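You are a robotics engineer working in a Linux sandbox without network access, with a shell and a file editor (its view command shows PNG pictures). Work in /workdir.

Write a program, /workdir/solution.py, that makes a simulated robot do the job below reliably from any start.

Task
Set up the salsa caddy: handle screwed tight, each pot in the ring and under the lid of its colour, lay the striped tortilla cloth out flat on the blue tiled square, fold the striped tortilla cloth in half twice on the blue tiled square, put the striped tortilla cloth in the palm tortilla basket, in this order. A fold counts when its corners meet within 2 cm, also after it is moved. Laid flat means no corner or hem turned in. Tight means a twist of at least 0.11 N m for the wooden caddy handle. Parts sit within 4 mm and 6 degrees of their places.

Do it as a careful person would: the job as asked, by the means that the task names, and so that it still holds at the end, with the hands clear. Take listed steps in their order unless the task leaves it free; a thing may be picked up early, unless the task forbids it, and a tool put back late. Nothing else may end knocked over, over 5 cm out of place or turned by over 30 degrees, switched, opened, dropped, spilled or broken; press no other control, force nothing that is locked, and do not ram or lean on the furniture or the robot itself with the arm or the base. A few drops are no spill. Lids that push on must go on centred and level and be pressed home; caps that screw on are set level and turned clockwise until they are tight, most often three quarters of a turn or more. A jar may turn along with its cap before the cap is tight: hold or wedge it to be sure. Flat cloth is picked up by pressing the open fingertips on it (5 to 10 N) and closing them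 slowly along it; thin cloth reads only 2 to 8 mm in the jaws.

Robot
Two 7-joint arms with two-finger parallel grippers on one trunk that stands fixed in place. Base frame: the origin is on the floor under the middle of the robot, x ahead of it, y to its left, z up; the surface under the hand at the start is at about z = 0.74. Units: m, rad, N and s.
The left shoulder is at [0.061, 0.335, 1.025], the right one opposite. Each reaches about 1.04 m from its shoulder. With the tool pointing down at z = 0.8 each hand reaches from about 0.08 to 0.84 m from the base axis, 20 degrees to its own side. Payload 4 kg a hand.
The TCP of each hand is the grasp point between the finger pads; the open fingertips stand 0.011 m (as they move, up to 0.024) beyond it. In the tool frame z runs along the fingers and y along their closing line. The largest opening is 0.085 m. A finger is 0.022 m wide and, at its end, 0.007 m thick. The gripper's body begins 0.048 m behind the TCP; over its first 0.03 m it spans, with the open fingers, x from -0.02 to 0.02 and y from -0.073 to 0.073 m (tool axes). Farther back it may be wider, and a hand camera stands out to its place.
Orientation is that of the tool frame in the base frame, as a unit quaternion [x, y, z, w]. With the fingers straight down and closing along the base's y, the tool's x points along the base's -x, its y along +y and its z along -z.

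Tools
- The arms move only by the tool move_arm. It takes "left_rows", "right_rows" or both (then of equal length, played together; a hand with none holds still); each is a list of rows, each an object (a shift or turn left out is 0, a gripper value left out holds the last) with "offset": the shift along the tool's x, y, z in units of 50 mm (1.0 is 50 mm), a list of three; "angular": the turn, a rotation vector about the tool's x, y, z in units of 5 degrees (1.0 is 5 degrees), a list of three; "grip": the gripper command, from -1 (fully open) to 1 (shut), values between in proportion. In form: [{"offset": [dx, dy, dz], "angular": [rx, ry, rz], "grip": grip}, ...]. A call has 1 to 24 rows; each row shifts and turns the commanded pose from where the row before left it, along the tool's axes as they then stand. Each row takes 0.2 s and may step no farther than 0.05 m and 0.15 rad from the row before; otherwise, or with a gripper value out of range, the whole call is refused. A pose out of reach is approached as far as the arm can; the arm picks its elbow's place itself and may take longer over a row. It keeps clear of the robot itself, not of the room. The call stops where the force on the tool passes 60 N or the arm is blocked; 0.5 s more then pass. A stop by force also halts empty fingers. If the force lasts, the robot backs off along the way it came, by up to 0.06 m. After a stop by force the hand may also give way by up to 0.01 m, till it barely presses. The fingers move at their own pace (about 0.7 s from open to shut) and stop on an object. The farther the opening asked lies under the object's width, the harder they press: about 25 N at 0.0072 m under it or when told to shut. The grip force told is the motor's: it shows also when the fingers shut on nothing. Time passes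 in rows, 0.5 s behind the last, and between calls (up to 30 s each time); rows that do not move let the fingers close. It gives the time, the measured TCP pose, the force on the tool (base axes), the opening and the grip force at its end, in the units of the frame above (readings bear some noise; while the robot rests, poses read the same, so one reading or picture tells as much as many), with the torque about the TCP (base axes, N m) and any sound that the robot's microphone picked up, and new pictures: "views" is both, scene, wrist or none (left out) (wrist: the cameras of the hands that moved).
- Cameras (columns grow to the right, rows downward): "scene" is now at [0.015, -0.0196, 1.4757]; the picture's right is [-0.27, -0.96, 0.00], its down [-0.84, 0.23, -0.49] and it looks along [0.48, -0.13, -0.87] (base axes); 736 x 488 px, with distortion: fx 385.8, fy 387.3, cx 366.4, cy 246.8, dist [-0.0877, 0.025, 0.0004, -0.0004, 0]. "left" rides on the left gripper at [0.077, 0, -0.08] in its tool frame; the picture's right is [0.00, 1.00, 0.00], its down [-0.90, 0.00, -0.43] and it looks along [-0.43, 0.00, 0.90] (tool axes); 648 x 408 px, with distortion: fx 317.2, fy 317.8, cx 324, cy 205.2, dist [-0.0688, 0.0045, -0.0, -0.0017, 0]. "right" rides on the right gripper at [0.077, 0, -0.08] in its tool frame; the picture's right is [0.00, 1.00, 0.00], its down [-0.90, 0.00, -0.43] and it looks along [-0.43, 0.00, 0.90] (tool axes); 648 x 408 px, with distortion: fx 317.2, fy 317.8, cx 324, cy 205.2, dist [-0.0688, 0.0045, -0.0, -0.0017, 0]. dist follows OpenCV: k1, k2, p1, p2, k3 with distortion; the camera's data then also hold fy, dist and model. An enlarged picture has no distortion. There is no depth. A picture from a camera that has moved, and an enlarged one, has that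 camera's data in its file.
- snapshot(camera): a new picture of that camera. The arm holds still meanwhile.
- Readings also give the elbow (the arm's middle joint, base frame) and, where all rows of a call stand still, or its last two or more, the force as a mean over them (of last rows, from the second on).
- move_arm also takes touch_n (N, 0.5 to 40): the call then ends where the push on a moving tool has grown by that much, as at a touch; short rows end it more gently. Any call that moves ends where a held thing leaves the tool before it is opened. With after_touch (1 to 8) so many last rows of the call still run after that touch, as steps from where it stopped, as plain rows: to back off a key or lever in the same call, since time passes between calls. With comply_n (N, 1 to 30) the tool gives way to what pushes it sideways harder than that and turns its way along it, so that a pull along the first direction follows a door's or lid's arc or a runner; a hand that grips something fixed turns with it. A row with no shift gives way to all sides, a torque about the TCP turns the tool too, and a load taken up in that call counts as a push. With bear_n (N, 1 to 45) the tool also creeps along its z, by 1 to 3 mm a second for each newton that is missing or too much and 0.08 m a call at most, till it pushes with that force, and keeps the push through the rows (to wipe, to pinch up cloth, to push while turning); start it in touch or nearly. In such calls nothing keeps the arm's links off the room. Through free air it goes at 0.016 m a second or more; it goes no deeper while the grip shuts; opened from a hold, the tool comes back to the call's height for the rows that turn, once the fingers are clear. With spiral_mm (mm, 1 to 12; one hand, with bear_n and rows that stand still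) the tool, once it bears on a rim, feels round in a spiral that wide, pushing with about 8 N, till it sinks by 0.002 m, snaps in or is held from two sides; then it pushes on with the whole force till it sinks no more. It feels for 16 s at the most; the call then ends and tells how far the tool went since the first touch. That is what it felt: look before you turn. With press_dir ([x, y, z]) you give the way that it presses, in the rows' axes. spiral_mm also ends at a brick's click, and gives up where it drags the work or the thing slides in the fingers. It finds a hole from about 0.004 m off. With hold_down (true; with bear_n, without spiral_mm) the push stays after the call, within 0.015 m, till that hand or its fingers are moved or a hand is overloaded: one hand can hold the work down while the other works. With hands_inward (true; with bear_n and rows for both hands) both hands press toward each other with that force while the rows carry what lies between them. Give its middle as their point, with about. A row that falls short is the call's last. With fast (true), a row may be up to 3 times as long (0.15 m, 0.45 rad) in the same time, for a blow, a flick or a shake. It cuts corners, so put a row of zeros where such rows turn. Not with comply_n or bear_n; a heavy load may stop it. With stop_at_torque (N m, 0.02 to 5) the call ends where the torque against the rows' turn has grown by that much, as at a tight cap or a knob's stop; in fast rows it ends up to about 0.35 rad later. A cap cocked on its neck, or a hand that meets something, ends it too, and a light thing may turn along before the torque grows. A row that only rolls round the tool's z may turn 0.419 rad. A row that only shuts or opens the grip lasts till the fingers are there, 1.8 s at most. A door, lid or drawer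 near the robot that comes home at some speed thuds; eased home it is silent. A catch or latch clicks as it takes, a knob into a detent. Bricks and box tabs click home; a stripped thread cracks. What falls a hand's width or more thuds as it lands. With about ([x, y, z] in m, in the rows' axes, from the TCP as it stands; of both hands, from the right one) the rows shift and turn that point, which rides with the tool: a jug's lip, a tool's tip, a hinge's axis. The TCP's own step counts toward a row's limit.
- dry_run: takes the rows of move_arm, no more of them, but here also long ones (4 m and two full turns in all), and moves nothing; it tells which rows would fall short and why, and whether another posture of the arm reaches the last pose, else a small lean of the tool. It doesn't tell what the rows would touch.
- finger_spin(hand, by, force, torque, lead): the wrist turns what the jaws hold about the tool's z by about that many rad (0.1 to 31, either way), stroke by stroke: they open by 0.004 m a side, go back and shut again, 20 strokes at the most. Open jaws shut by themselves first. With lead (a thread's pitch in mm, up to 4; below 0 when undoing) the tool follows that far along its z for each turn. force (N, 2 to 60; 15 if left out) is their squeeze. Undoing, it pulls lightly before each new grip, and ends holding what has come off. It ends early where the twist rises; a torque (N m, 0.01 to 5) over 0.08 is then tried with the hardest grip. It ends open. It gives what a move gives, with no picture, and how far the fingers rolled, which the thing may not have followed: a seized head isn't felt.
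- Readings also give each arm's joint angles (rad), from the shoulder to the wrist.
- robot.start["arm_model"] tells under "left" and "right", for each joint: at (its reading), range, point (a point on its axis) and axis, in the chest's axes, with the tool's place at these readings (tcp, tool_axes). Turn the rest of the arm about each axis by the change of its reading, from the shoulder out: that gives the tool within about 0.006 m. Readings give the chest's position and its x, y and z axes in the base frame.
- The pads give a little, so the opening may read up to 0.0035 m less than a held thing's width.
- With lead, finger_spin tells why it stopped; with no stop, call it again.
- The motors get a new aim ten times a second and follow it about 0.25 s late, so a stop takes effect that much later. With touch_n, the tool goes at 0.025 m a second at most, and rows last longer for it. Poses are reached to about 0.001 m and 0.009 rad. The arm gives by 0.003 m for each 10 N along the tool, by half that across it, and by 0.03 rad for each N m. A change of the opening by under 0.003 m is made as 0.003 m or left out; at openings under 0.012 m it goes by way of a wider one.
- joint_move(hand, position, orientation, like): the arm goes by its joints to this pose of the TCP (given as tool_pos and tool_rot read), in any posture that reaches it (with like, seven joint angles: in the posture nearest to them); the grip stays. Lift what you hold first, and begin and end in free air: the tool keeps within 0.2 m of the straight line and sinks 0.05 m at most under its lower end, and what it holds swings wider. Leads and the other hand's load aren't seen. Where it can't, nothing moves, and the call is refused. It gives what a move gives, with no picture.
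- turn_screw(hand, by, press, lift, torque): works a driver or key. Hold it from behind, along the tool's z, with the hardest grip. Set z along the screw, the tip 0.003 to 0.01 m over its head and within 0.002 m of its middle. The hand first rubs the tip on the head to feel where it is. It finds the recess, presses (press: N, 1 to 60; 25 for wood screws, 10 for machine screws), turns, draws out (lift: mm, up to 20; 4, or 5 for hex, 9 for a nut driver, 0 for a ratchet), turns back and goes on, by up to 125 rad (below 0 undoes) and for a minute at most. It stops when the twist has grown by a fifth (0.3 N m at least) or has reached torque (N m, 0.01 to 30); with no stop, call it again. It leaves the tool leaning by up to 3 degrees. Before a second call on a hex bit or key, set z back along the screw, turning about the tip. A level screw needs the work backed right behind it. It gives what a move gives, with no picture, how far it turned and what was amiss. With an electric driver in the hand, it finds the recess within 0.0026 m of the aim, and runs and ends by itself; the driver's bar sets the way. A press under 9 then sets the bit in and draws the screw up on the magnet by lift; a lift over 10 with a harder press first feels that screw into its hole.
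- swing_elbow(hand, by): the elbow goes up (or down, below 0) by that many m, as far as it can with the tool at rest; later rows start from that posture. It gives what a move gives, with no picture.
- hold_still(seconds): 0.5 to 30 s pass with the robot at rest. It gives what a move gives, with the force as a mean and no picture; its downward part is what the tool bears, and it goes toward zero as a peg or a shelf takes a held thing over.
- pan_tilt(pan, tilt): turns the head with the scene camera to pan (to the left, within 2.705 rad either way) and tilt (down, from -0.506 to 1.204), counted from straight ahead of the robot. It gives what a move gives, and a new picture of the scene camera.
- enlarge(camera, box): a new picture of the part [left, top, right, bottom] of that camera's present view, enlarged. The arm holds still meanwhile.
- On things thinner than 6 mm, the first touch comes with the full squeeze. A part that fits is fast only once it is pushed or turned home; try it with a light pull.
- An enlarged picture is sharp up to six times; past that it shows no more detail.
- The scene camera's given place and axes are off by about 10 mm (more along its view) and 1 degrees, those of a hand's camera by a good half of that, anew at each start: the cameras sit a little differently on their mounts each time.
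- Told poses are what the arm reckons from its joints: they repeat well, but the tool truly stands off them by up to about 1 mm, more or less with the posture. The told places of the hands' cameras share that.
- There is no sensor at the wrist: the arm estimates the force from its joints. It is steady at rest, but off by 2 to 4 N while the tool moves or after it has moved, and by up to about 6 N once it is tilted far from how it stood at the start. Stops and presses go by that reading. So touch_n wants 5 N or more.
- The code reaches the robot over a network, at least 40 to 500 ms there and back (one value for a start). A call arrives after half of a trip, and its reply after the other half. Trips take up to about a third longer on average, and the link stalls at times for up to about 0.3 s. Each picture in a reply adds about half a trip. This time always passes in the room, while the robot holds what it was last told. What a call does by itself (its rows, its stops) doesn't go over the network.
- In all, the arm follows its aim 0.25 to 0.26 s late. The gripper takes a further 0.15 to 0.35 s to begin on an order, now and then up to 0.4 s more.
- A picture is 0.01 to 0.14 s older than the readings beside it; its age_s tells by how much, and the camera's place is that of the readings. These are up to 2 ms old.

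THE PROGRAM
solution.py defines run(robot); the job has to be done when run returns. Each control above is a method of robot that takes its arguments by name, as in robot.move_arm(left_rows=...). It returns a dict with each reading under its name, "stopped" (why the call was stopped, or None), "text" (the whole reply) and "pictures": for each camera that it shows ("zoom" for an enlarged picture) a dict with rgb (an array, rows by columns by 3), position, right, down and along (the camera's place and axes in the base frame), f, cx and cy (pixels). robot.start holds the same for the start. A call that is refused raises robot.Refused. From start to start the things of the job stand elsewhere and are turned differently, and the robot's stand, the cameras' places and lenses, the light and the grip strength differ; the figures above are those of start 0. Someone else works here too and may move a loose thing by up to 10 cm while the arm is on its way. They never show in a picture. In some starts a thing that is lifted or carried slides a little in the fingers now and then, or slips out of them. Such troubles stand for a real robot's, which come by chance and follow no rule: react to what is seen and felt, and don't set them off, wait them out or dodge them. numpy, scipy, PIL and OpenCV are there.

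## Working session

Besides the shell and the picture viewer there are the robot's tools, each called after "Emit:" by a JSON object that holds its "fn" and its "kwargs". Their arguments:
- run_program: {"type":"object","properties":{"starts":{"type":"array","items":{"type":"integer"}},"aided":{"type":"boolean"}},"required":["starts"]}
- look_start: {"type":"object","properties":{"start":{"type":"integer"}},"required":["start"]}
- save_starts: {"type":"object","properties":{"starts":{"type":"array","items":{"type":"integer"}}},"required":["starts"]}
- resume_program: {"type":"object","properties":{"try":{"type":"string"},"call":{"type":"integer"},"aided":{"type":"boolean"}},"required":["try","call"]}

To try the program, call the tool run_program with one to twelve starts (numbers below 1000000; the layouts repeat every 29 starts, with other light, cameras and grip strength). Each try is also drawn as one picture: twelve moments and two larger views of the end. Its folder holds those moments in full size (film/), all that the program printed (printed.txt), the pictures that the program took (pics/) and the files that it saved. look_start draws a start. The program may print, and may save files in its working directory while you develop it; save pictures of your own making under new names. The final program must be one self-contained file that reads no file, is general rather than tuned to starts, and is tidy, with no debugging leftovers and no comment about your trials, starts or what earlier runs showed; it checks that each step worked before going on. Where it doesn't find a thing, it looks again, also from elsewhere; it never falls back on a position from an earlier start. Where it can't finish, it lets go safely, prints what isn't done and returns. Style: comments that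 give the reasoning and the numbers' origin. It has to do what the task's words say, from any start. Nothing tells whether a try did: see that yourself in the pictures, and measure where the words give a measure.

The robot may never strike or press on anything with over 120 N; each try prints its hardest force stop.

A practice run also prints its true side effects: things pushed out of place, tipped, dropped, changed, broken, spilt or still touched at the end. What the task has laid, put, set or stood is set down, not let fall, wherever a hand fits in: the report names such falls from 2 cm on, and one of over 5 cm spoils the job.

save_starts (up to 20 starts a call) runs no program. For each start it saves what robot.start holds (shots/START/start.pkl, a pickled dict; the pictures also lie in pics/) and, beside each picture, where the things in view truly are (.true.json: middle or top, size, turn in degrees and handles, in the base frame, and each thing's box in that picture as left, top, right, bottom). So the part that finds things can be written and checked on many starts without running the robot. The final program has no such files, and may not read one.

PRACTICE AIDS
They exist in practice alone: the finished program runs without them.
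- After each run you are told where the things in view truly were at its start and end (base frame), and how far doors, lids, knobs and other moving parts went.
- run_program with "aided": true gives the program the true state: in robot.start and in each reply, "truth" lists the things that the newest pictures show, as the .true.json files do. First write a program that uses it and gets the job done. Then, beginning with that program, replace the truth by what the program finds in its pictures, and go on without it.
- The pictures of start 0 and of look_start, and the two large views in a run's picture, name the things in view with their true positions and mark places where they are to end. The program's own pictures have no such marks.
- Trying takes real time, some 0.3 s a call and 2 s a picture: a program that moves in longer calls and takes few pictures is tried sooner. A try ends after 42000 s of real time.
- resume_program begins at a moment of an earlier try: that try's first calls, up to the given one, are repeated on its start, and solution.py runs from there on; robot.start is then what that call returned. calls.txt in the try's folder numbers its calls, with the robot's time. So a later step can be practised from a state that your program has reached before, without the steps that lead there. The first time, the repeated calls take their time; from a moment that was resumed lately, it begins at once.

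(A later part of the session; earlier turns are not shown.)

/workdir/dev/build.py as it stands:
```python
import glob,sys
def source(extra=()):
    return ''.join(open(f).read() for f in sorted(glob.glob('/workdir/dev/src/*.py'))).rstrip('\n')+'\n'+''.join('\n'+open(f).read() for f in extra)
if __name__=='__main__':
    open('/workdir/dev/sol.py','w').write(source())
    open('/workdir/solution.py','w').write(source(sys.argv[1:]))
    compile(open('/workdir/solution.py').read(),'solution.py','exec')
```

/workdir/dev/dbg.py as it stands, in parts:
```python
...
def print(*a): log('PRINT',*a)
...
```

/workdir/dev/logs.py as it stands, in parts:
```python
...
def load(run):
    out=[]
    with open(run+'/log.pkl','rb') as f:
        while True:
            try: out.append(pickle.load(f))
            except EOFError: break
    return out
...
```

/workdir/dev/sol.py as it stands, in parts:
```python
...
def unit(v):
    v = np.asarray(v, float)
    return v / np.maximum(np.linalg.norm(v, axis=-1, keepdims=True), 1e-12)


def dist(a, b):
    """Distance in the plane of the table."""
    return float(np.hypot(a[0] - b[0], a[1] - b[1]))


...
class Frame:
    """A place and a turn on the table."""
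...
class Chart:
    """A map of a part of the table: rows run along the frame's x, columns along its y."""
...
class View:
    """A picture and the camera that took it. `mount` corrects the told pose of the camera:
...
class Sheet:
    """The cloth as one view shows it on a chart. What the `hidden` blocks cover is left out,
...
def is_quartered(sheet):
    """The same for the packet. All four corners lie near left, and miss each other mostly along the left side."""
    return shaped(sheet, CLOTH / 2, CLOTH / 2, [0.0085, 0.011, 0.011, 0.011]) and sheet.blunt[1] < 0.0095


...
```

View /workdir/view/a.png

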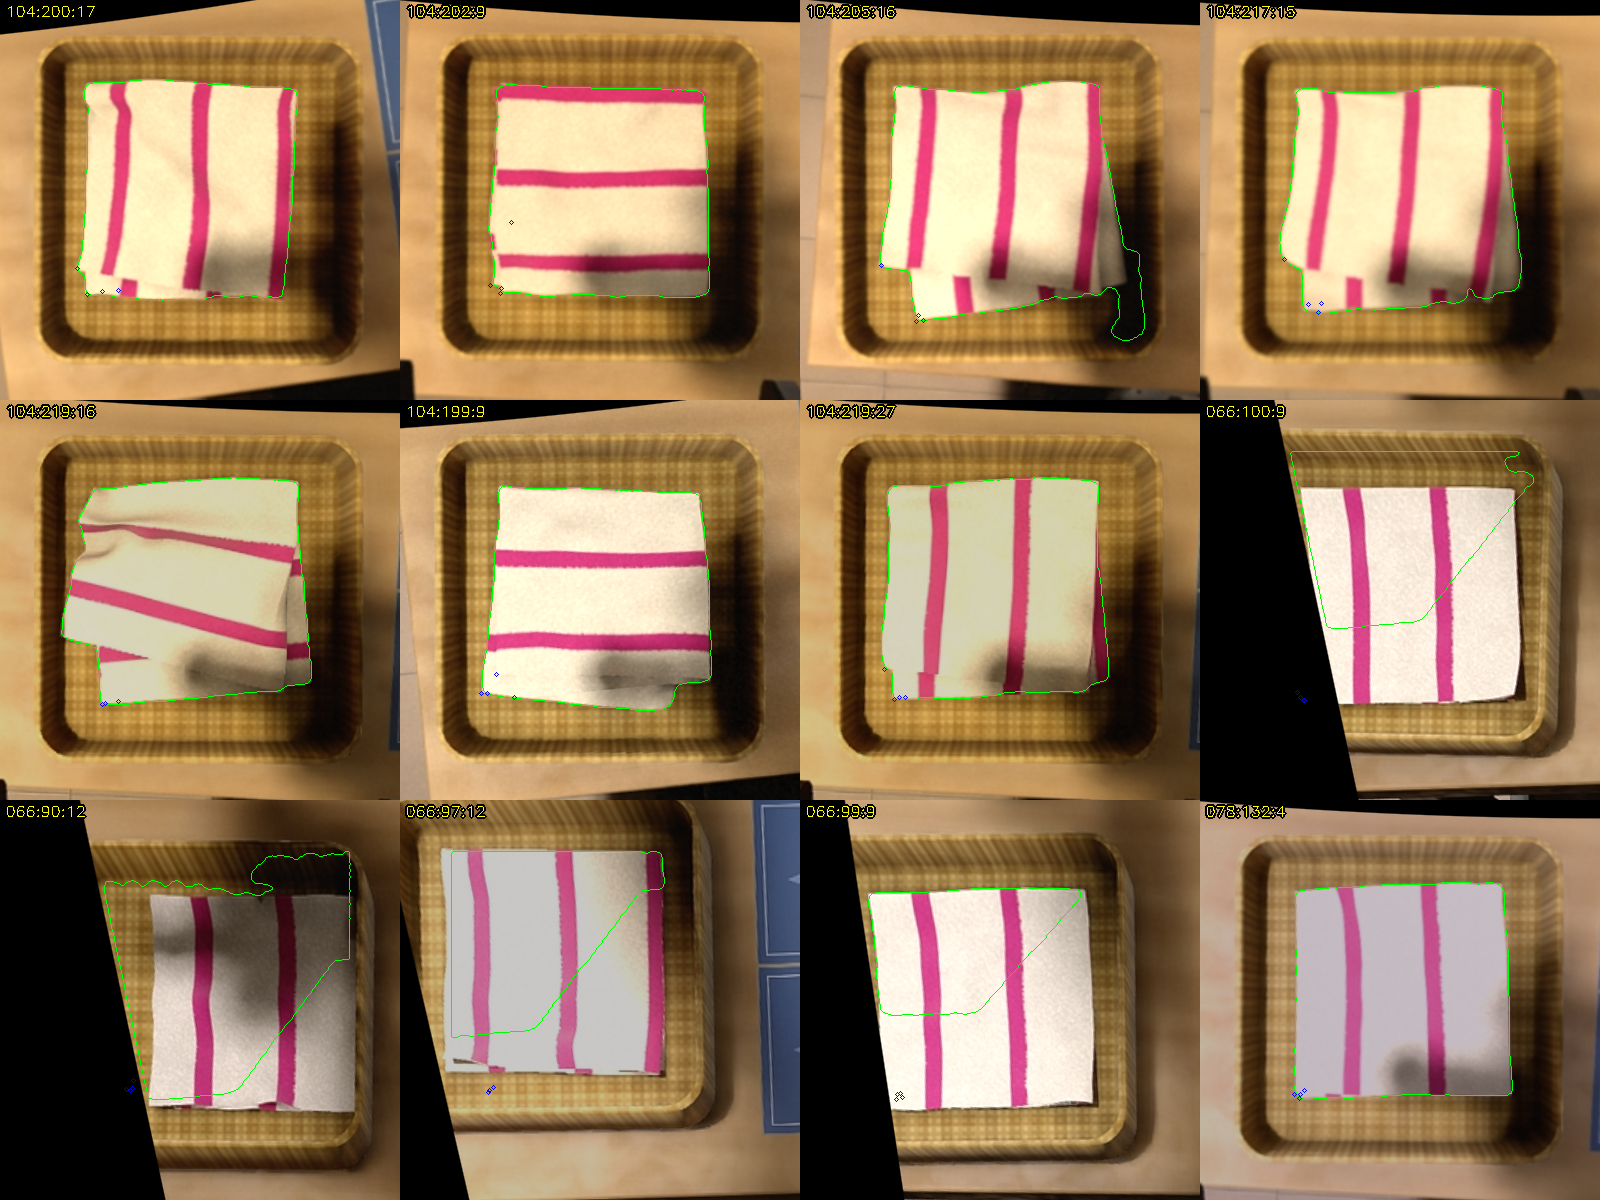

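```bash
cd /workdir/dev; python3 sp.py 2 '104*' '10[0-3]*' '09*' | cut -c1-200; python3 f2.py '104*' | cut -c1-260
```

```text
104:199 297 ->  5 span 102 -3.0 +2.7 dz +1.0 +0.1 lean -15 +12 -> -14 +13 t 8.9 dx 1.4 3.2 7.2/16 3.6/6 3.6/6 3.6/5
104:199 296 -> 41 span 100 -3.5 +2.4 dz +1.5 -0.2 lean -16 +11 -> -13 +15 t 4.1 dx 1.9 3.8 2.8/25 2.8/24 2.0/25 2.4/25
104:200 299 -> 10 span 100 -1.6 +2.1 dz -0.7 -0.5 lean -11 +15 -> -13 +15 t 4.6 dx 0.3 1.4 2.9/40 2.6/41 2.6/41 2.6/41
104:201 294 -> 18 span 101 -3.9 +1.6 dz +3.0 +3.8 lean -22 +4 -> -16 +11 t 10.8 dx 2.3 2.8 6.1/6 2.5/36 2.9/36 2.5/36
104:202 298 ->  7 span 100 -2.5 +2.6 dz +1.1 +1.9 lean -15 +11 -> -15 +13 t 9.1 dx 1.6 2.2 4.8/8 2.8/27 3.2/5 2.3/27
104:203 298 -> 28 span 95 -1.3 +3.3 dz +0.7 -0.9 lean -15 +14 -> -13 +14 t 8.7 dx 0.4 1.2 4.4/7 4.0/35 3.6/5 2.0/35
104:204 297 -> 13 span 100 -1.9 +3.7 dz +0.6 -1.4 lean -15 +11 -> -13 +14 t 8.9 dx 1.4 1.8 5.7/4 2.3/34 2.7/35 2.3/35
104:205 301 -> 11 span 96 +0.0 +5.8 dz +1.3 +0.3 lean -16 +11 -> -14 +14 t 8.8 dx 2.2 2.0 8.5/13 4.8/5 2.7/22 3.7/4
104:206 296 -> 22 span 102 -2.1 +3.8 dz +1.0 +0.1 lean -15 +11 -> -14 +10 t 9.0 dx 1.8 2.0 6.9/16 6.4/13 3.6/6 4.1/6
104:207 299 ->129 span 101 -3.1 +2.2 dz +1.2 +1.4 lean -15 +11 -> -15 +13 t 8.8 dx 0.6 3.6 2.2/34 4.3/8 1.4/33 3.6/5
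104:217 302 ->  9 span 100 -4.8 +3.0 dz +1.6 -2.0 lean -16 +11 -> -13 +15 t 5.1 dx 3.3 1.9 7.5/16 3.2/25 3.5/7 2.5/24
104:219 298 ->127 span 98 -0.1 +5.8 dz +1.0 +2.4 lean -15 +11 -> -15 +12 t 10.7 dx 1.8 0.5 6.1/10 4.8/7 2.1/31 2.3/31
104:219 296 ->  7 span 100 -3.3 +2.7 dz -0.1 +0.7 lean -12 +15 -> -13 +13 t 9.1 dx 3.3 2.2 6.3/10 4.0/5 2.7/30 3.6/4
104:219 304 -> 15 span 97 -1.6 +5.1 dz +1.0 +0.5 lean -16 +11 -> -14 +14 t 8.9 dx 1.0 0.8 5.3/6 4.4/8 2.7/30 3.2/4
100:130 301 ->113 span 114 -0.0 +2.0 dz +0.9 +0.2 lean -12 +8 -> -11 +8 t 3.1 dx 0.6 0.6 2.0/45 2.4/45 2.0/45 2.4/45
102:130 301 -> 15 span 116 -0.1 +0.0 dz +0.2 -3.3 lean -12 +8 -> -10 +10 t 1.1 dx 0.1 0.3 3.1/7 3.1/8 3.1/7 3.1/8
103:130 298 -> 10 span 99 -2.2 +2.3 dz +0.5 -2.4 lean -15 +11 -> -12 +15 t 9.2 dx 3.0 1.2 2.4/45 5.1/9 2.4/45 2.0/45
091:130 301 -> 22 span 89 +7.6 +7.5 dz +1.8 +4.0 lean -27 +16 -> -24 +20 t 12.4 dx 5.6 2.5 4.4/7 3.1/15 2.4/45 2.7/14
092:130 292 ->  7 span 90 +0.4 +4.9 dz +0.3 -1.7 lean -18 +11 -> -15 +15 t 9.5 dx 1.9 2.2 2.4/45 2.7/21 2.4/45 2.7/21
093:186 297 -> 10 span 93 -1.5 +3.7 dz +0.1 -1.8 lean -15 +15 -> -15 +14 t 10.7 dx 0.6 1.4 2.6/37 2.9/9 1.9/36 2.9/10
093:187 302 -> 30 span 93 -1.8 +2.9 dz -0.0 -2.8 lean -15 +15 -> -15 +16 t 9.3 dx 3.1 1.2 3.2/8 2.4/40 2.4/7 2.4/40
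093:189 295 -> 18 span 90 -1.9 +8.8 dz +0.7 -1.6 lean -15 +14 -> -15 +15 t 9.8 dx 1.4 2.4 3.0/10 3.0/14 2.2/8 3.0/14
093:191 286 -> 21 span 89 +1.3 +9.5 dz +0.1 -3.0 lean -18 +14 -> -15 +15 t 12.2 dx 2.8 2.2 2.4/18 2.4/36 2.1/16 2.4/36
093:193 291 ->  5 span 92 -0.7 +4.1 dz +0.4 -0.3 lean -15 +15 -> -16 +15 t 11.1 dx 1.0 1.7 3.1/11 4.1/6 2.9/11 3.6/6
093:194 296 -> 18 span 88 -0.1 +9.1 dz +1.0 +1.6 lean -18 +14 -> -17 +13 t 16.0 dx 0.4 0.4 8.4/29 3.6/6 2.9/7 3.6/5
093:195 296 -> 41 span 94 -1.4 +5.8 dz +1.3 -3.4 lean -15 +13 -> -15 +16 t 4.3 dx 2.2 1.4 2.7/43 5.6/6 2.4/43 2.0/44
093:196 300 -> 31 span 93 -2.1 +3.5 dz -0.6 -2.9 lean -15 +15 -> -15 +15 t 3.9 dx 0.6 1.9 2.3/27 2.3/14 2.1/27 2.1/11
093:197 294 ->  8 span 90 -2.6 +2.9 dz +0.2 -0.0 lean -18 +14 -> -16 +14 t 6.2 dx 1.8 1.1 2.3/29 2.3/36 2.3/28 2.3/37
095:130 302 -> 77 span 96 -1.0 -0.2 dz -24.9 -0.4 lean -2 +27 -> -16 +14 t 10.5 dx 1.9 0.1 2.0/18 2.7/14 2.0/19 2.7/14
096:130 301 -> 20 span 97 -1.4 -2.0 dz -25.2 -0.3 lean -2 +27 -> -16 +14 t 8.9 dx 1.4 0.5 3.1/14 2.7/15 2.7/14 2.7/15
097:130 305 ->115 span 118 +0.0 +2.2 dz -0.5 +3.1 lean -9 +9 -> -10 +7 t 14.1 dx 1.1 0.7 2.0/12 3.1/17 2.0/12 3.1/18
098:130 305 -> 27 span 117 -0.6 -1.2 dz +0.8 -1.1 lean -12 +8 -> -11 +9 t 6.5 dx 1.0 1.1 3.1/45 2.4/45 2.4/44 2.4/45
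104:199 miss [-1  2] [ 0 -1] o 46 [7.2 3.6] [15.7 5.7] [3.6, 3.6] hang [28 31 37 33] (0,-2,3) (1,-1,5) (5,-1,1) gap 5 [154 149 150 145 ] [4 4 3 3 ]
104:199 miss [-1  1] [7 2] o 46 [2.8 2.8] [24.9 24.5] [2.0, 2.4] hang [34 41 62 61] (-13,-9,1) (4,-3,2) (21,15,6) gap 41 [157 171 153 146 ] [ 0 27 11 5 ]
104:200 miss [1 0] [3 3] o 46 [2.9 2.6] [40.2 41.2] [2.6, 2.6] hang [31 31 43 35] (-2,-1,2) (2,2,9) (6,5,1) gap 10 [150 149 150 145 ] [3 5 5 3 ]
104:201 miss [0 0] [0 2] o 46 [6.1 2.5] [6.5 35.7] [2.9, 2.5] hang [34 36 57 37] (-6,-7,4) (7,6,4) (5,1,1) gap 18 [155 153 155 142 ] [ 1 11 9 4 ]
104:202 miss [-4  1] [-4 -1] o 46 [4.8 2.8] [8.5 26.8] [3.2, 2.3] hang [29 34 38 32] (2,-4,7) (1,-1,9) (7,-1,1) gap 10 [152 149 151 143 ] [2 3 4 3 ]
104:203 miss [ 2 -4] [8 0] o 46 [4.4 4.] [7.2 34.7] [3.6, 2.0] hang [29 29 56 33] (-1,9,9) (17,22,4) (1,-2,6) gap 28 [149 167 153 141 ] [ 3 17 9 12 ]
104:204 miss [ 2 -1] [ 2 -2] o 46 [5.7 2.3] [4.3 34.5] [2.7, 2.3] hang [32 28 37 35] (0,7,1) (3,6,3) (11,8,1) gap 13 [154 148 153 145 ] [2 4 5 3 ]
104:205 miss [3 1] [ 8 -1] o 46 [8.5 4.8] [13.0 5.2] [2.7, 3.7] hang [26 25 44 34] (0,5,3) (11,3,15) (7,6,1) gap 18 [150 147 152 143 ] [2 3 5 6 ]
104:206 miss [-1  3] [-1  4] o 46 [6.9 6.4] [15.6 12.9] [3.6, 4.1] hang [33 34 49 33] (-2,-8,2) (12,10,3) (0,-1,1) gap 22 [150 161 149 148 ] [ 4 15 3 2 ]
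104:207 miss [-2  0] [-1 -1] o 46 [2.2 4.3] [33.7 7.6] [1.4, 3.6] hang [-23 -17  50  40] (4,13,1) (64,113,1) (63,107,1) gap 129 [131 205 234 138 ] [ 1 1 67 2 ]
104:217 miss [ 7 -2] [8 2] o 46 [7.5 3.2] [16.1 25.1] [3.5, 2.5] hang [36 29 43 30] (-1,5,11) (7,6,9) (-1,4,1) gap 11 [147 151 152 143 ] [1 5 6 4 ]
104:219 miss [-7  1] [-1  1] o 46 [6.1 4.8] [10.2 7.1] [2.1, 2.3] hang [-5  2 74 41] (2,6,5) (53,116,1) (43,98,5) gap 127 [110 173 204 146 ] [10 8 44 6 ]
104:219 miss [-1 -3] [3 1] o 46 [6.3 4.] [10.5 5.2] [2.7, 3.6] hang [30 34 46 33] (2,0,3) (5,2,3) (7,-3,1) gap 7 [153 150 154 145 ] [4 3 4 4 ]
104:219 miss [ 9 -1] [8 1] o 46 [5.3 4.4] [6.1 8.3] [2.7, 3.2] hang [35 32 55 38] (-1,6,2) (12,9,2) (3,5,1) gap 15 [151 156 154 141 ] [2 9 8 2 ]Traceback (most recent call last):
  File "/workdir/dev/sp.py", line 31, in <module>
    (p0,_),(q0,_)=tip(D[a0],'left'),tip(D[a0],'right')
                  ~~~^^^^^^^^^^^^^^
  File "/workdir/dev/sp.py", line 7, in tip
    M=R.from_quat(r[h+'_tool_rot']).as_matrix(); return np.array(r[h+'_tool_pos'])+0.02*M[:,2],M
                  ~^^^^^^^^^^^^^^^
KeyError: 'left_tool_rot'
```

```bash
cd /workdir/dev; cat f2.py; python3 f2.py '06[0-9]*' '07*' '08*' '09*' '10[0-3]*' 2>&1 | cut -c1-200
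```

```text
"""fold 2: layers before, pinch, hanging, after"""
import sys,glob,re,numpy as np
gap=lambda c:np.linalg.norm(c[:,None]-c,axis=2).max()
for g in sys.argv[1:]:
  for run in sorted(glob.glob('/workdir/runs/'+g)):
    prev=None;pin=None;pk=None;op=None
    try: L=open(run+'/out.txt').read().split('\n')
    except: continue
    for l in L:
        if l.startswith('NOTE lifted'): pin=[round(x*1e3,1) for x in eval(re.search(r'\[.*?\]',l).group(0))]
        if l.startswith('NOTE pinch'): pp=re.sub(r'0\.00(\d)(\d?)',r'\1.\2',l[11:]).replace(',','')
        if l.startswith('NOTE pair'): op=None
        if 'bear_n' in l and op is None: op=round(1e3*float(re.search(r' o=([\d.]+)',l).group(1)))
        if l.startswith('PEEK'): pk=np.array(eval(l[5:]))
        if l.startswith('NOTE look'):
            m=re.search(r'([\d.]+) (\[\[.*\]\])',l)
            if not m: continue
            c=np.array(eval(m.group(2))); o=float(m.group(1))
            ps=re.search(r'sides.*?blunt \[.*?\]',l); ps=re.sub(r'[. ]+',' ',ps.group(0)).replace('sides ','').replace('blunt ','') if ps else ''
            if prev is not None and .47<po<.54 and o<.33 and pin:
                far=np.argsort(-prev[:,0]); A,D=sorted(far[:2],key=lambda i:prev[i,2]); B,C=far[2:]
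                if (A-B)%2==0: B,C=C,B
                if prev[A,2]+prev[B,2]>prev[C,2]+prev[D,2]: A,B,C,D=D,C,B,A
                ax=(prev[A]+prev[D]-prev[B]-prev[C])[:2].astype(float); ax/=np.linalg.norm(ax); R=np.array([ax,[-ax[1],ax[0]]])
                if np.linalg.norm(prev[A]-prev[D])<30 and np.linalg.norm(prev[B]-prev[C])<30:
                    print(run[14:].replace('_start',':'),'miss',(R@(prev[D]-prev[A])[:2]).round().astype(int),(R@(prev[C]-prev[B])[:2]).round().astype(int),'o',op,pp,pin,'hang',pk[[A,B,C,D],2] if pk is not None else '',' '.join('(%d,%d,%d)'%(*(p[:2]-c[A,:2]),p[2]) for p in c[[B,C,D]]),'gap %d'%gap(c),ps)
            prev=c;po=o;pin=None;pk=None
066:100 miss [-4  5] [2 4] o 40 [2.7 3.6] [45.4 11.5] [2.7, 3.6] hang  (-1,2,2) (-2,0,4) (11,3,1) gap 13 [153 149 152 147 ] [4 4 7 3 ]
066:110 miss [-1 -5] [-4 -4] o 41 [2. 2.3] [26.7 28.5] [2.0, 2.3] hang  (-21,-11,3) (-52,-100,19) (-16,-106,3) gap 114 [149 187 178 140 ] [ 6 10 38 2 ]
066:90 miss [-1 -5] [-3 -3] o 40 [3.2 3.2] [16.3 14.4] [2.9, 3.2] hang  (-11,-4,6) (-13,-2,5) (-9,-4,4) gap 13 [151 150 155 148 ] [6 4 5 5 ]
066:91 miss [-5  3] [-5  5] o 40 [2.9 2.9] [7.3 24.0] [2.4, 2.9] hang  (-2,-3,2) (-2,0,5) (22,5,1) gap 25 [160 147 156 148 ] [5 3 5 3 ]
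066:91 miss [-5  8] [-3  2] o 40 [2.9 3.2] [7.2 23.9] [2.9, 2.9] hang  (0,-5,2) (-9,-5,1) (17,3,2) gap 27 [155 156 153 143 ] [ 3 10 5 4 ]
066:93 miss [-7 13] [-5  3] o 40 [2.4 2.8] [30.8 31.2] [2.4, 2.8] hang  (1,0,4) (16,13,1) (17,9,1) gap 20 [158 154 148 146 ] [ 4 16 4 3 ]
066:97 miss [3 4] [7 3] o 40 [2.8 3.6] [43.9 14.7] [2.8, 3.2] hang  (-5,3,1) (1,2,14) (13,6,1) gap 18 [154 146 152 145 ] [3 4 4 4 ]
066:99 miss [3 2] [3 4] o 40 [3.4 2.7] [20.8 20.5] [3.4, 2.3] hang  (-5,6,2) (-2,5,5) (5,-2,1) gap 12 [153 146 153 144 ] [2 3 5 4 ]
073:130 miss [-10  -6] [-5 -5] o 62 [3.1 2.4] [31.0 45.2] [2.7, 2.4] hang [45 50 49 45] (-12,-9,2) (-12,-6,1) (-2,-12,2) gap 15 [147 156 152 143 ] [6 8 6 8 ]
073:132 miss [2 2] [5 5] o 62 [3.2 2.7] [23.0 22.8] [3.2, 2.7] hang [24 46 46 52] (11,25,1) (13,22,9) (39,35,3) gap 52 [162 156 152 142 ] [ 5 16 4 9 ]
073:140 miss [  8 -10] [ 6 -3] o 61 [2.9 3.2] [33.9 10.1] [2.9, 3.2] hang [49 39 40 43] (-34,-12,1) (-28,-13,1) (-19,-5,1) gap 36 [154 154 154 147 ] [ 7 10 3 12 ]
078:132 miss [2 2] [5 5] o 41 [3.2 3.2] [9.0 22.9] [2.7, 2.3] hang [39 39 39 35] (0,6,1) (2,0,11) (6,4,1) gap 11 [151 149 153 147 ] [4 2 3 5 ]
079:174 miss [  7 -28] [9 3] o 41 [8.1 2.8] [30.0 30.1] [2.8, 2.8] hang [29 27 55 31] (-4,-4,3) (19,9,10) (-3,-27,1) gap 43 [153 162 155 142 ] [ 4 11 13 1 ]
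079:175 miss [7 8] [ 9 17] o 41 [4.4 2.3] [26.0 26.0] [3.2, 2.0] hang [32 33 52 40] (-4,8,2) (13,22,3) (18,20,1) gap 26 [158 154 147 144 ] [ 4 15 17 4 ]
079:178 miss [-6 23] [-8 -8] o 41 [2.9 4.] [18.6 6.2] [2.9, 4.0] hang [40 57 35 32] (4,72,3) (-16,56,12) (-17,61,1) gap 72 [163 152 153 142 ] [ 8 12 11 3 ]
079:179 miss [-12   9] [-2  1] o 42 [3.2 3.2] [13.2 27.9] [2.0, 2.9] hang [36 29 47 52] (-6,-7,1) (4,4,1) (19,7,1) gap 28 [170 145 152 151 ] [ 2 11 9 0 ]
079:180 miss [  8 -25] [13  5] o 42 [9.2 4.4] [23.1 4.5] [2.7, 2.1] hang [26 27 49 21] (-1,-24,4) (22,-9,7) (-3,-16,1) gap 27 [159 148 151 153 ] [5 6 5 8 ]
079:181 miss [-8 14] [-3  2] o 40 [2.4 3.2] [23.9 12.3] [2.4, 2.7] hang [40 38 43 41] (-3,0,4) (-2,-1,5) (22,-13,0) gap 28 [153 146 154 143 ] [2 4 6 2 ]
079:183 miss [4 5] [5 5] o 41 [1.6 3.2] [39.8 6.7] [1.6, 3.2] hang [  1 -17  33  34] (-71,1,5) (-17,102,1) (-13,103,1) gap 117 [120 243 258 141 ] [ 3 2 100 1 ]
079:184 miss [ 1 -2] [ -8 -12] o 41 [3.2 4.4] [11.3 18.8] [2.3, 2.3] hang [39 64 58 31] (10,16,5) (8,14,4) (-18,-10,7) gap 38 [162 164 149 142 ] [ 1 26 7 3 ]
085:130 miss [-10  -6] [-5 -5] o 41 [2.4 2.4] [15.3 28.4] [2.4, 2.4] hang [40 41 32 30] (-4,-6,7) (-10,-7,1) (-10,-14,1) gap 17 [157 151 149 144 ] [ 3 9 10 3 ]
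087:130 miss [6 2] [9 0] o 40 [4.1 4.1] [8.9 8.8] [2.0, 1.7] hang [42 27 37 46] (-28,35,1) (-14,30,1) (-35,5,9) gap 44 [149 179 157 138 ] [ 4 4 20 9 ]
091:130 miss [6 2] [8 1] o 57 [4.4 3.1] [6.8 15.0] [2.4, 2.7] hang [40 32 55 57] (-1,6,1) (21,8,1) (13,12,9) gap 23 [154 152 153 142 ] [ 6 11 8 4 ]
092:130 miss [-4  1] [-3  1] o 46 [2.4 2.7] [44.7 21.4] [2.4, 2.7] hang [30 34 39 35] (1,1,3) (0,0,10) (7,-1,1) gap 11 [152 151 153 141 ] [2 4 7 4 ]
093:186 miss [-2  3] [-2 -2] o 40 [2.6 2.9] [36.6 9.4] [1.9, 2.9] hang [41 38 46 37] (-8,-6,2) (-6,-2,8) (-1,-7,1) gap 10 [153 152 148 140 ] [3 9 4 3 ]
093:187 miss [-15   4] [-7 -1] o 46 [3.2 2.4] [8.5 39.8] [2.4, 2.4] hang [25 26 38 46] (-3,-16,3) (2,0,5) (16,8,1) gap 30 [160 158 149 142 ] [ 2 11 6 2 ]
093:189 miss [-6 -1] [1 0] o 41 [3. 3.] [9.7 13.9] [2.2, 3.0] hang [29 31 41 40] (2,5,6) (6,13,10) (2,-5,1) gap 20 [150 162 158 144 ] [ 5 8 11 3 ]
093:191 miss [-4  0] [-1  2] o 46 [2.4 2.4] [17.7 35.8] [2.1, 2.4] hang [28 29 40 36] (-3,-13,3) (8,6,1) (12,-1,1) gap 22 [161 156 147 137 ] [ 5 11 4 1 ]
093:193 miss [-4  2] [2 2] o 46 [3.1 4.1] [11.1 6.3] [2.9, 3.6] hang [34 32 37 34] (-2,-5,4) (-3,-2,4) (0,-2,1) gap 5 [150 147 151 145 ] [1 3 6 2 ]
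093:194 miss [11 -3] [4 0] o 46 [8.4 3.6] [28.9 6.1] [2.9, 3.6] hang [48 40 32 31] (-12,-6,13) (-15,-10,9) (-16,-6,1) gap 19 [156 152 149 142 ] [2 8 3 2 ]
093:195 miss [-1  3] [  6 -20] o 46 [2.7 5.6] [42.6 6.5] [2.4, 2.0] hang [31 31 40 47] (-6,-6,1) (2,-26,13) (18,12,1) gap 42 [156 163 146 138 ] [ 2 16 11 3 ]
093:196 miss [-11   1] [-5 -1] o 41 [2.3 2.3] [27.1 13.8] [2.1, 2.1] hang [26 24 42 45] (-7,-21,2) (1,-14,11) (16,0,1) gap 31 [165 168 150 136 ] [ 3 9 11 6 ]
093:197 miss [ 3 -4] [0 0] o 41 [2.3 2.3] [28.7 36.5] [2.3, 2.3] hang [34 33 44 39] (-5,-3,8) (-2,0,8) (3,-3,1) gap 10 [154 145 148 144 ] [4 4 4 5 ]
095:130 miss [-12   5] [-7 -2] o 40 [2.] [18.4] [2.0, 2.7] hang [-2  6 45 42] (10,-5,17) (39,62,6) (41,66,1) gap 79 [197 170 147 139 ] [ 3 50 5 1 ]
096:130 miss [-6  0] [-6  0] o 40 [3.1] [14.5] [2.7, 2.7] hang [37 41 50 59] (-1,-11,7) (2,-10,11) (16,1,1) gap 21 [156 148 149 143 ] [3 5 4 7 ]
097:130 miss [-11   6] [-8 -2] o 40 [2. 3.1] [12.5 16.9] [2.0, 3.1] hang [-5  5 45 45] (5,3,10) (44,107,7) (48,85,1) gap 115 [116 240 248 142 ] [ 6 1 95 0 ]
098:130 miss [-11   6] [-8 -2] o 40 [3.1 2.4] [44.9 44.7] [2.4, 2.4] hang [37 43 48 60] (1,-7,3) (2,0,10) (22,10,1) gap 27 [153 154 150 143 ] [ 2 11 10 4 ]
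099:130 miss [-11   6] [-8 -2] o 44 [3.1 2.4] [44.9 44.7] [3.7, 3.1] hang [35 40 43 56] (1,-9,5) (2,-7,11) (18,8,1) gap 24 [156 156 148 144 ] [ 3 11 8 2 ]
100:130 miss [-7 -1] [-5  1] o 44 [2. 2.4] [45.0 44.8] [2.0, 2.4] hang [-1  9 43 44] (18,-10,20) (47,88,7) (55,97,1) gap 114 [103 196 229 148 ] [ 4 1 58 7 ]
102:130 miss [-7 -1] [-5  1] o 72 [3.1 3.1] [7.0 8.2] [3.1, 3.1] hang [33 39 48 50] (3,-5,7) (10,5,10) (15,5,1) gap 16 [161 149 147 144 ] [4 7 5 8 ]
103:130 miss [-2  0] [-1 -1] o 45 [2.4 5.1] [45.1 8.6] [2.4, 2.0] hang [36 38 45 40] (-1,-8,3) (4,-3,9) (7,-2,1) gap 10 [152 148 147 144 ] [4 5 3 3 ]
```

```bash
cd /workdir/runs; for r in 066_start90 073_start130 079_start181 085_start130 091_start130 092_start130 093_start186 095_start130 096_start130 097_start130 098_start130 100_start130 102_start130 103_start130; do echo "== $r"; grep -A8 "def fold_second" $r/solution.py | grep -v '"""\|def \|^--\|^$\|left, right = ' | grep "station\|carry" | cut -c1-220; done; ls | sed 's/_.*//' | uniq -c | awk '$1>3{printf "%s(%s) ",$2,$1}'
```

```text
== 066_start90
        self.carry_doubled(station(left + 0.026 * across, right - 0.016 * across), self.spot, LAY_HALF)
    across = unit(right - left); start=station(left + 0.026 * across, right - 0.016 * across)
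    route = stations(self.spot, start[3], LAY_HALF)
== 073_start130
        self.carry_doubled(station(left + 0.028 * across, right - 0.016 * across), self.spot, LAY_QUARTER, 0.06, 16)
== 079_start181
        start = station(*line.world([(dist(left, right) - 0.04, 0.0045), (0.016, 0.0045)]))
        self.carry_doubled(start, self.spot, LAY_QUARTER, 16)
== 085_start130
        start = station(left + 0.036 * unit(right - left), right + 0.016 * unit(left - right))
        self.carry_doubled(start, self.spot, LAY_QUARTER, 16)
== 091_start130
        start = station(near + 0.036 * unit(far - near), far + 0.016 * unit(near - far))
        return self.carry_doubled(start, self.spot, FOLD_OVER_EDGE, 14, 0.056 + wider, least)
== 092_start130
        start = station(left + 0.036 * unit(right - left), right + 0.016 * unit(left - right))
        return self.carry_doubled(start, [(self.spot, FOLD_OVER_EDGE)], 16, PINCH + wider, least)
== 093_start186
        start = station(left + 0.036 * unit(right - left), right + 0.016 * unit(left - right))
        return self.carry_doubled(start, [(self.spot, FOLD_OVER_EDGE)], 16, PINCH + wider, least)
== 095_start130
        start = station(left + 0.036 * unit(right - left), right + 0.016 * unit(left - right))
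        return self.carry_doubled(start, [(self.spot, FOLD_OVER_EDGE)], 16, PINCH + wider, least)
== 096_start130
        start = station(left + 0.036 * unit(right - left), right + 0.016 * unit(left - right))
        return self.carry_doubled(start, [(self.spot, FOLD_OVER_EDGE)], 16, PINCH + wider, least)
== 097_start130
        start = station(left + 0.01 * unit(right - left), right + 0.016 * unit(left - right))
        return self.carry_doubled(start, [(self.spot, FOLD_OVER_EDGE)], 8, PINCH + wider, HELD)
== 098_start130
        start = station(left + 0.01 * unit(right - left), right + 0.016 * unit(left - right))
        return self.carry_doubled(start, [(self.spot, FOLD_OVER_EDGE)], 8, PINCH + wider, HELD)
== 100_start130
        start = station(left + 0.016 * unit(right - left), right + 0.016 * unit(left - right))
        return self.carry_doubled(start, [(self.spot, FOLD_OVER_EDGE)], opening + 0.004)
== 102_start130
        start = station(left + 0.016 * unit(right - left), right + 0.016 * unit(left - right))
        return self.carry_doubled(start, [(self.spot, FOLD_OVER_EDGE)], ARCH + wider)
== 103_start130
        start = station(left + 0.03 * unit(right - left), right + 0.016 * unit(left - right))
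        return self.carry_doubled(start, [(self.spot, FOLD_OVER_EDGE)], 16, PINCH + 0.005 + wider, least)
005(6) 006(12) 007(4) 009(4) 010(4) 011(6) 015(12) 019(12) 028(12) 050(5) 066(12) 072(12) 073(8) 079(12) 093(12) 094(12) 104(12) 
```

```bash
cd /workdir/dev; cat looks.py | head -30; cat > t_cb.py <<'E'
from looks import *
import glob
gap=lambda c:np.linalg.norm(c[:,None]-c,axis=2).max()
for run in sorted(glob.glob('/workdir/runs/*')):
  if int(run.split('/')[-1][:3])<70: continue
  for f in sorted(glob.glob(run+'/look*.pkl')):
    try: tag,p,t=pickle.load(open(f,'rb'))
    except Exception: continue
    if tag!='*' or not t: continue
    try: c,y,m,T=pickle.load(open(run+'/cal.pkl','rb'))
    except Exception: continue
    b=T['palm tortilla basket']; fr=Frame(b['centre'],np.radians((b['yaw']+45)%90-45))
    try:
      v=View(p,'left',m['left'])
      s=Sheet(v,Chart(fr,(-.105,.105),(-.105,.105),.001),(),.01,fabric_on_weave)
    except Exception as e: print(f,e); continue
    C=s.corners; n=unit(np.roll(C,-1,0)-C)@[[0,-1],[1,0]]
    d=((s.edge[:,None]-C)*n).sum(-1).max(1)
    print(run[14:],f[-6:-4],'gap %3d'%(1e3*gap(np.array(t['own_corners']))),int(is_quartered(s)),'str %.3f'%s.straight,(s.sides*1e3).round(),(s.blunt*1e3).round(),'skew %.1f'%(1e3*(dist(*C[::2])-dist(*C[1::2]))),'dev %.1f %.1f'%(d.min()*1e3,d.max()*1e3))
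E
python3 build.py; timeout 200 python3 t_cb.py
```

```text
from common import *
def tile(run,f,size=300):
    c,y,m,T=pickle.load(open(run+'/cal.pkl','rb')); sq=Frame(c,y)
    tag,p,t=pickle.load(open(f,'rb')); v=View(p,'scene',m['scene'])
    if tag.startswith('*'):
        im=p['rgb'][:,:,::-1]; w=im.shape[0]; x=(im.shape[1]-w)//2; return cv2.resize(im[:,x:x+w],(size,size),interpolation=cv2.INTER_AREA),tag
    ch=Chart(sq,(-.24,.26),(-.22,.28),.5/size); im=np.ascontiguousarray(np.clip(v.draw(ch,.003)[0]*180,0,255).astype(np.uint8)[:,:,::-1])
    for q in (t or {}).get('own_corners',()): cv2.circle(im,tuple(int(round(a)) for a in ch.index(q)[::-1]),3,(0,220,0),1)
    return np.ascontiguousarray(im[::-1,::-1]),tag
if __name__=='__main__':
    cols,size,which=int(sys.argv[1]),int(sys.argv[2]),sys.argv[3]; ims=[];L=[]
    for r in sys.argv[4:]:
      for run in sorted(glob.glob('/workdir/runs/'+r)):
        for f in sorted(glob.glob(run+'/look*.pkl')):
            im,tag=tile(run,f,size)
            if which=='all' or (which=='flat' and not tag.startswith('*')) or any(tag.startswith(w) for w in which.split(',')): ims.append(im); L.append(run.split('start')[-1]+':'+f[-6:-4]+tag)
    montage(ims,'../view/a.png',cols,size,L)
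/workdir/runs/073_start130/look11.pkl the cloth was not seen
/workdir/runs/073_start140/look14.pkl the cloth was not seen
/workdir/runs/076_start132/look04.pkl the cloth was not seen
/workdir/runs/077_start130/look04.pkl the cloth was not seen
078_start132 04 gap  11 1 str 0.938 [146. 152. 150. 146.] [3. 3. 2. 4.] skew -1.4 dev -2.7 1.3
079_start181 21 gap   5 1 str 0.952 [147. 152. 147. 143.] [2. 4. 2. 1.] skew 1.1 dev -2.3 2.0
085_start130 04 gap  73 0 str 0.791 [190. 164. 149. 148.] [ 5. 41.  5.  4.] skew -12.5 dev -33.7 8.2
086_start130 04 gap 259 0 str 0.467 [190. 137. 209. 146.] [21. 14. 18.  0.] skew 106.7 dev -18.7 17.5
091_start130 05 gap  40 0 str 0.808 [157. 175. 146. 148.] [ 9. 26.  2.  3.] skew -15.6 dev -21.6 2.6
092_start130 06 gap  12 1 str 0.948 [149. 154. 146. 143.] [3. 4. 3. 5.] skew -2.0 dev -3.5 1.5
093_start186 10 gap  29 0 str 0.829 [150. 151. 147. 143.] [3. 7. 1. 6.] skew -6.3 dev -4.5 2.0
093_start193 12 gap   9 1 str 0.953 [149. 151. 145. 148.] [4. 2. 6. 3.] skew 9.9 dev -8.1 1.8
093_start194 15 gap  45 0 str 0.939 [148. 153. 154. 146.] [ 4. 13.  8.  4.] skew -20.0 dev -10.4 5.3
093_start197 11 gap  24 0 str 0.934 [150. 158. 139. 144.] [ 3. 13.  2.  2.] skew -6.6 dev -10.1 2.1
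103_start130 06 gap  73 0 str 0.845 [180. 158. 141. 147.] [ 8. 33.  1.  1.] skew -10.5 dev -25.0 14.9
104_start199 09 gap  23 0 str 0.945 [147. 163. 156. 141.] [ 1.  3. 25.  4.] skew 9.1 dev -20.7 1.9
104_start200 17 gap  32 1 str 0.917 [153. 142. 146. 147.] [4. 5. 2. 3.] skew -5.0 dev -3.3 3.6
104_start202 09 gap  51 1 str 0.952 [146. 154. 145. 145.] [2. 7. 4. 2.] skew 4.3 dev -4.5 2.9
104_start205 16 gap  49 0 str 0.823 [164. 181. 147. 137.] [ 1. 25.  3.  4.] skew 0.8 dev -20.0 31.5
104_start217 15 gap  43 0 str 0.830 [156. 173. 148. 140.] [ 2. 19.  7.  3.] skew -13.8 dev -15.2 4.5
104_start219 16 gap  62 0 str 0.832 [153. 172. 150. 149.] [ 8. 24.  4.  6.] skew -15.6 dev -21.1 7.4
104_start219 27 gap  24 0 str 0.946 [150. 159. 149. 142.] [1. 9. 6. 4.] skew -7.5 dev -6.8 2.9
```

```bash
cd /workdir/runs; grep -h "out of reach, appr" 104*/out.txt 093*/out.txt | sed 's/F=[^]]*]//g; s/Mz=[^ ]* //g; s/g=[^ ]* //g; s/real=[0-9]*//; s/out of reach, approached as far as the arm can//g' | cut -c1-380 | head -40; for f in 104*/out.txt 093*/out.txt; do echo -n "$f $(grep -c 'out of reach, appr' $f); "; done
```

```text
  #501 move_arm t=1154.9   l[19] p=[0.461, 0.2932, 0.7799]  o=0.0043 q7=-0.192 e=[0.2992, 0.3409, 1.3711] r[19] p=[0.7027, 0.2559, 0.7797]  o=0.0043 q7=-0.941 e=[0.3592, -0.0351, 1.05]  ['right hand : row 15 (row 15: joint 4 at its end (1 is at the shoulder); short by 0.004 m and 0.07 rad)']
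  #568 move_arm t=1303.3   l[13] p=[0.4388, 0.2612, 0.7873]  o=0.04 q7=-0.347 e=[0.2661, 0.271, 1.3871] r[13] p=[0.6603, 0.2434, 0.7931]  o=0.0403 q7=2.143 e=[0.327, -0.0057, 1.054]  ['right hand : row 11 (row 11: joint 4 at its end (1 is at the shoulder); short by 0.01 m and 0.035 rad)']
  #633 move_arm t=1442.4  {'bear_n': 7} l[4] p=[0.4463, 0.2567, 0.7655]  o=0.04 q7=-0.223 e=[0.2931, 0.2569, 1.3671] r[4] p=[0.6628, 0.2415, 0.7658]  o=0.0407 q7=2.119 e=[0.3239, -0.0029, 1.039]  ['right hand : row 1 (row 1: joint 4 at its end (1 is at the shoulder); short by 0.0 m and 0.0 rad)']
  #655 move_arm t=1487.3   l[13] p=[0.4461, 0.2556, 0.788]  o=0.0396 q7=-0.305 e=[0.2679, 0.271, 1.3861] r[13] p=[0.6652, 0.2407, 0.7982]  o=0.0403 q7=2.129 e=[0.3318, -0.0109, 1.064]  ['right hand : row 11 (row 11: joint 4 at its end (1 is at the shoulder); short by 0.011 m and 0.035 rad)']
  #667 move_arm t=1513.7   l[13] p=[0.447, 0.254, 0.7884]  o=0.0396 q7=-0.37 e=[0.268, 0.269, 1.386] r[13] p=[0.6669, 0.2394, 0.7973]  o=0.0403 q7=2.126 e=[0.333, -0.0119, 1.0649]  ['right hand : row 11 (row 11: joint 4 at its end (1 is at the shoulder); short by 0.011 m and 0.035 rad)']
  #617 move_arm t=1394.8   l[8] p=[0.2224, -0.2524, 0.8115]  o=0.0404 q7=1.278 e=[0.327, 0.0401, 1.172] r[8] p=[0.5268, -0.2633, 0.8193]  o=0.04 q7=0.037 e=[0.3009, -0.256, 1.3621]  ['left hand : row 2 (row 2: the arm would meet the other arm; short by 0.007 m and 0.0 rad)']
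  #619 move_arm t=1396.9   l[3] p=[0.2224, -0.2522, 0.8161]  o=0.0404 q7=1.279 e=[0.326, 0.0411, 1.1748] r[3] p=[0.5261, -0.2637, 0.8598]  o=0.04 q7=0.01 e=[0.276, -0.26, 1.379]  ['left hand : row 1 (row 1: the arm would meet the other arm; short by 0.039 m and 0.0 rad)']
  #621 move_arm t=1399.2   l[3] p=[0.2221, -0.2524, 0.8373]  o=0.0404 q7=1.295 e=[0.322, 0.043, 1.1869] r[3] p=[0.5263, -0.2631, 0.8867]  o=0.04 q7=-0.007 e=[0.262, -0.263, 1.3883]  ['left hand : row 1 (row 1: the arm would meet the other arm; short by 0.021 m and 0.0 rad)']
  #622 move_arm t=1399.9   l[3] p=[0.2222, -0.2523, 0.8453]  o=0.0404 q7=1.3 e=[0.3211, 0.044, 1.191] r[3] p=[0.5266, -0.2638, 0.9041]  o=0.04 q7=-0.016 e=[0.2532, -0.266, 1.3929]  ['left hand : row 1 (row 1: the arm would meet the other arm; short by 0.026 m and 0.0 rad)']
  #624 move_arm t=1402.0   l[3] p=[0.2221, -0.2524, 0.8493]  o=0.0404 q7=1.304 e=[0.32, 0.0448, 1.1929] r[3] p=[0.5263, -0.2637, 0.9166]  o=0.04 q7=-0.023 e=[0.247, -0.267, 1.397]  ['left hand : row 1 (row 1: the arm would meet the other arm; short by 0.028 m and 0.0 rad)']
  #625 move_arm t=1402.8   l[3] p=[0.2221, -0.2523, 0.8555]  o=0.0404 q7=1.307 e=[0.3191, 0.0451, 1.1962] r[3] p=[0.5266, -0.2637, 0.9237]  o=0.04 q7=-0.026 e=[0.2438, -0.2681, 1.398]  ['left hand : row 1 (row 1: the arm would meet the other arm; short by 0.024 m and 0.0 rad)']
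  #627 move_arm t=1404.8   l[2] p=[0.2222, -0.2523, 0.8596]  o=0.0404 q7=1.311 e=[0.3179, 0.046, 1.198] r[2] p=[0.5264, -0.2636, 0.932]  o=0.04 q7=-0.03 e=[0.2399, -0.2691, 1.3999]  ['left hand : row 1 (row 1: the arm would meet the other arm; short by 0.038 m and 0.0 rad)']
  #628 move_arm t=1405.6   l[2] p=[0.2222, -0.2522, 0.8637]  o=0.0404 q7=1.314 e=[0.3171, 0.0472, 1.1999] r[2] p=[0.5264, -0.2638, 0.9361]  o=0.04 q7=-0.033 e=[0.238, -0.2701, 1.401]  ['left hand : row 1 (row 1: the arm would meet the other arm; short by 0.036 m and 0.0 rad)']
  #630 move_arm t=1407.7   l[2] p=[0.2223, -0.252, 0.8646]  o=0.0404 q7=1.314 e=[0.3169, 0.047, 1.201] r[2] p=[0.5264, -0.2637, 0.9381]  o=0.04 q7=-0.033 e=[0.2369, -0.2699, 1.402]  ['left hand : row 1 (row 1: the arm would meet the other arm; short by 0.037 m and 0.0 rad)']
  #632 move_arm t=1410.0   l[3] p=[0.2222, -0.2523, 0.8657]  o=0.0852 q7=1.316 e=[0.3161, 0.047, 1.2011]  ['left hand : row 1 (row 1: the arm would meet the other arm; short by 0.037 m and 0.0 rad)']
104_start198/out.txt 0; 104_start199/out.txt 0; 104_start200/out.txt 0; 104_start201/out.txt 5; 104_start202/out.txt 0; 104_start203/out.txt 10; 104_start204/out.txt 0; 104_start205/out.txt 0; 104_start206/out.txt 0; 104_start207/out.txt 0; 104_start217/out.txt 0; 104_start219/out.txt 0; 093_start186/out.txt 0; 093_start187/out.txt 0; 093_start188/out.txt 0; 093_start189/out.txt 0; 093_start190/out.txt 0; 093_start191/out.txt 0; 093_start192/out.txt 0; 093_start193/out.txt 0; 093_start194/out.txt 0; 093_start195/out.txt 0; 093_start196/out.txt 0; 093_start197/out.txt 0; 
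```

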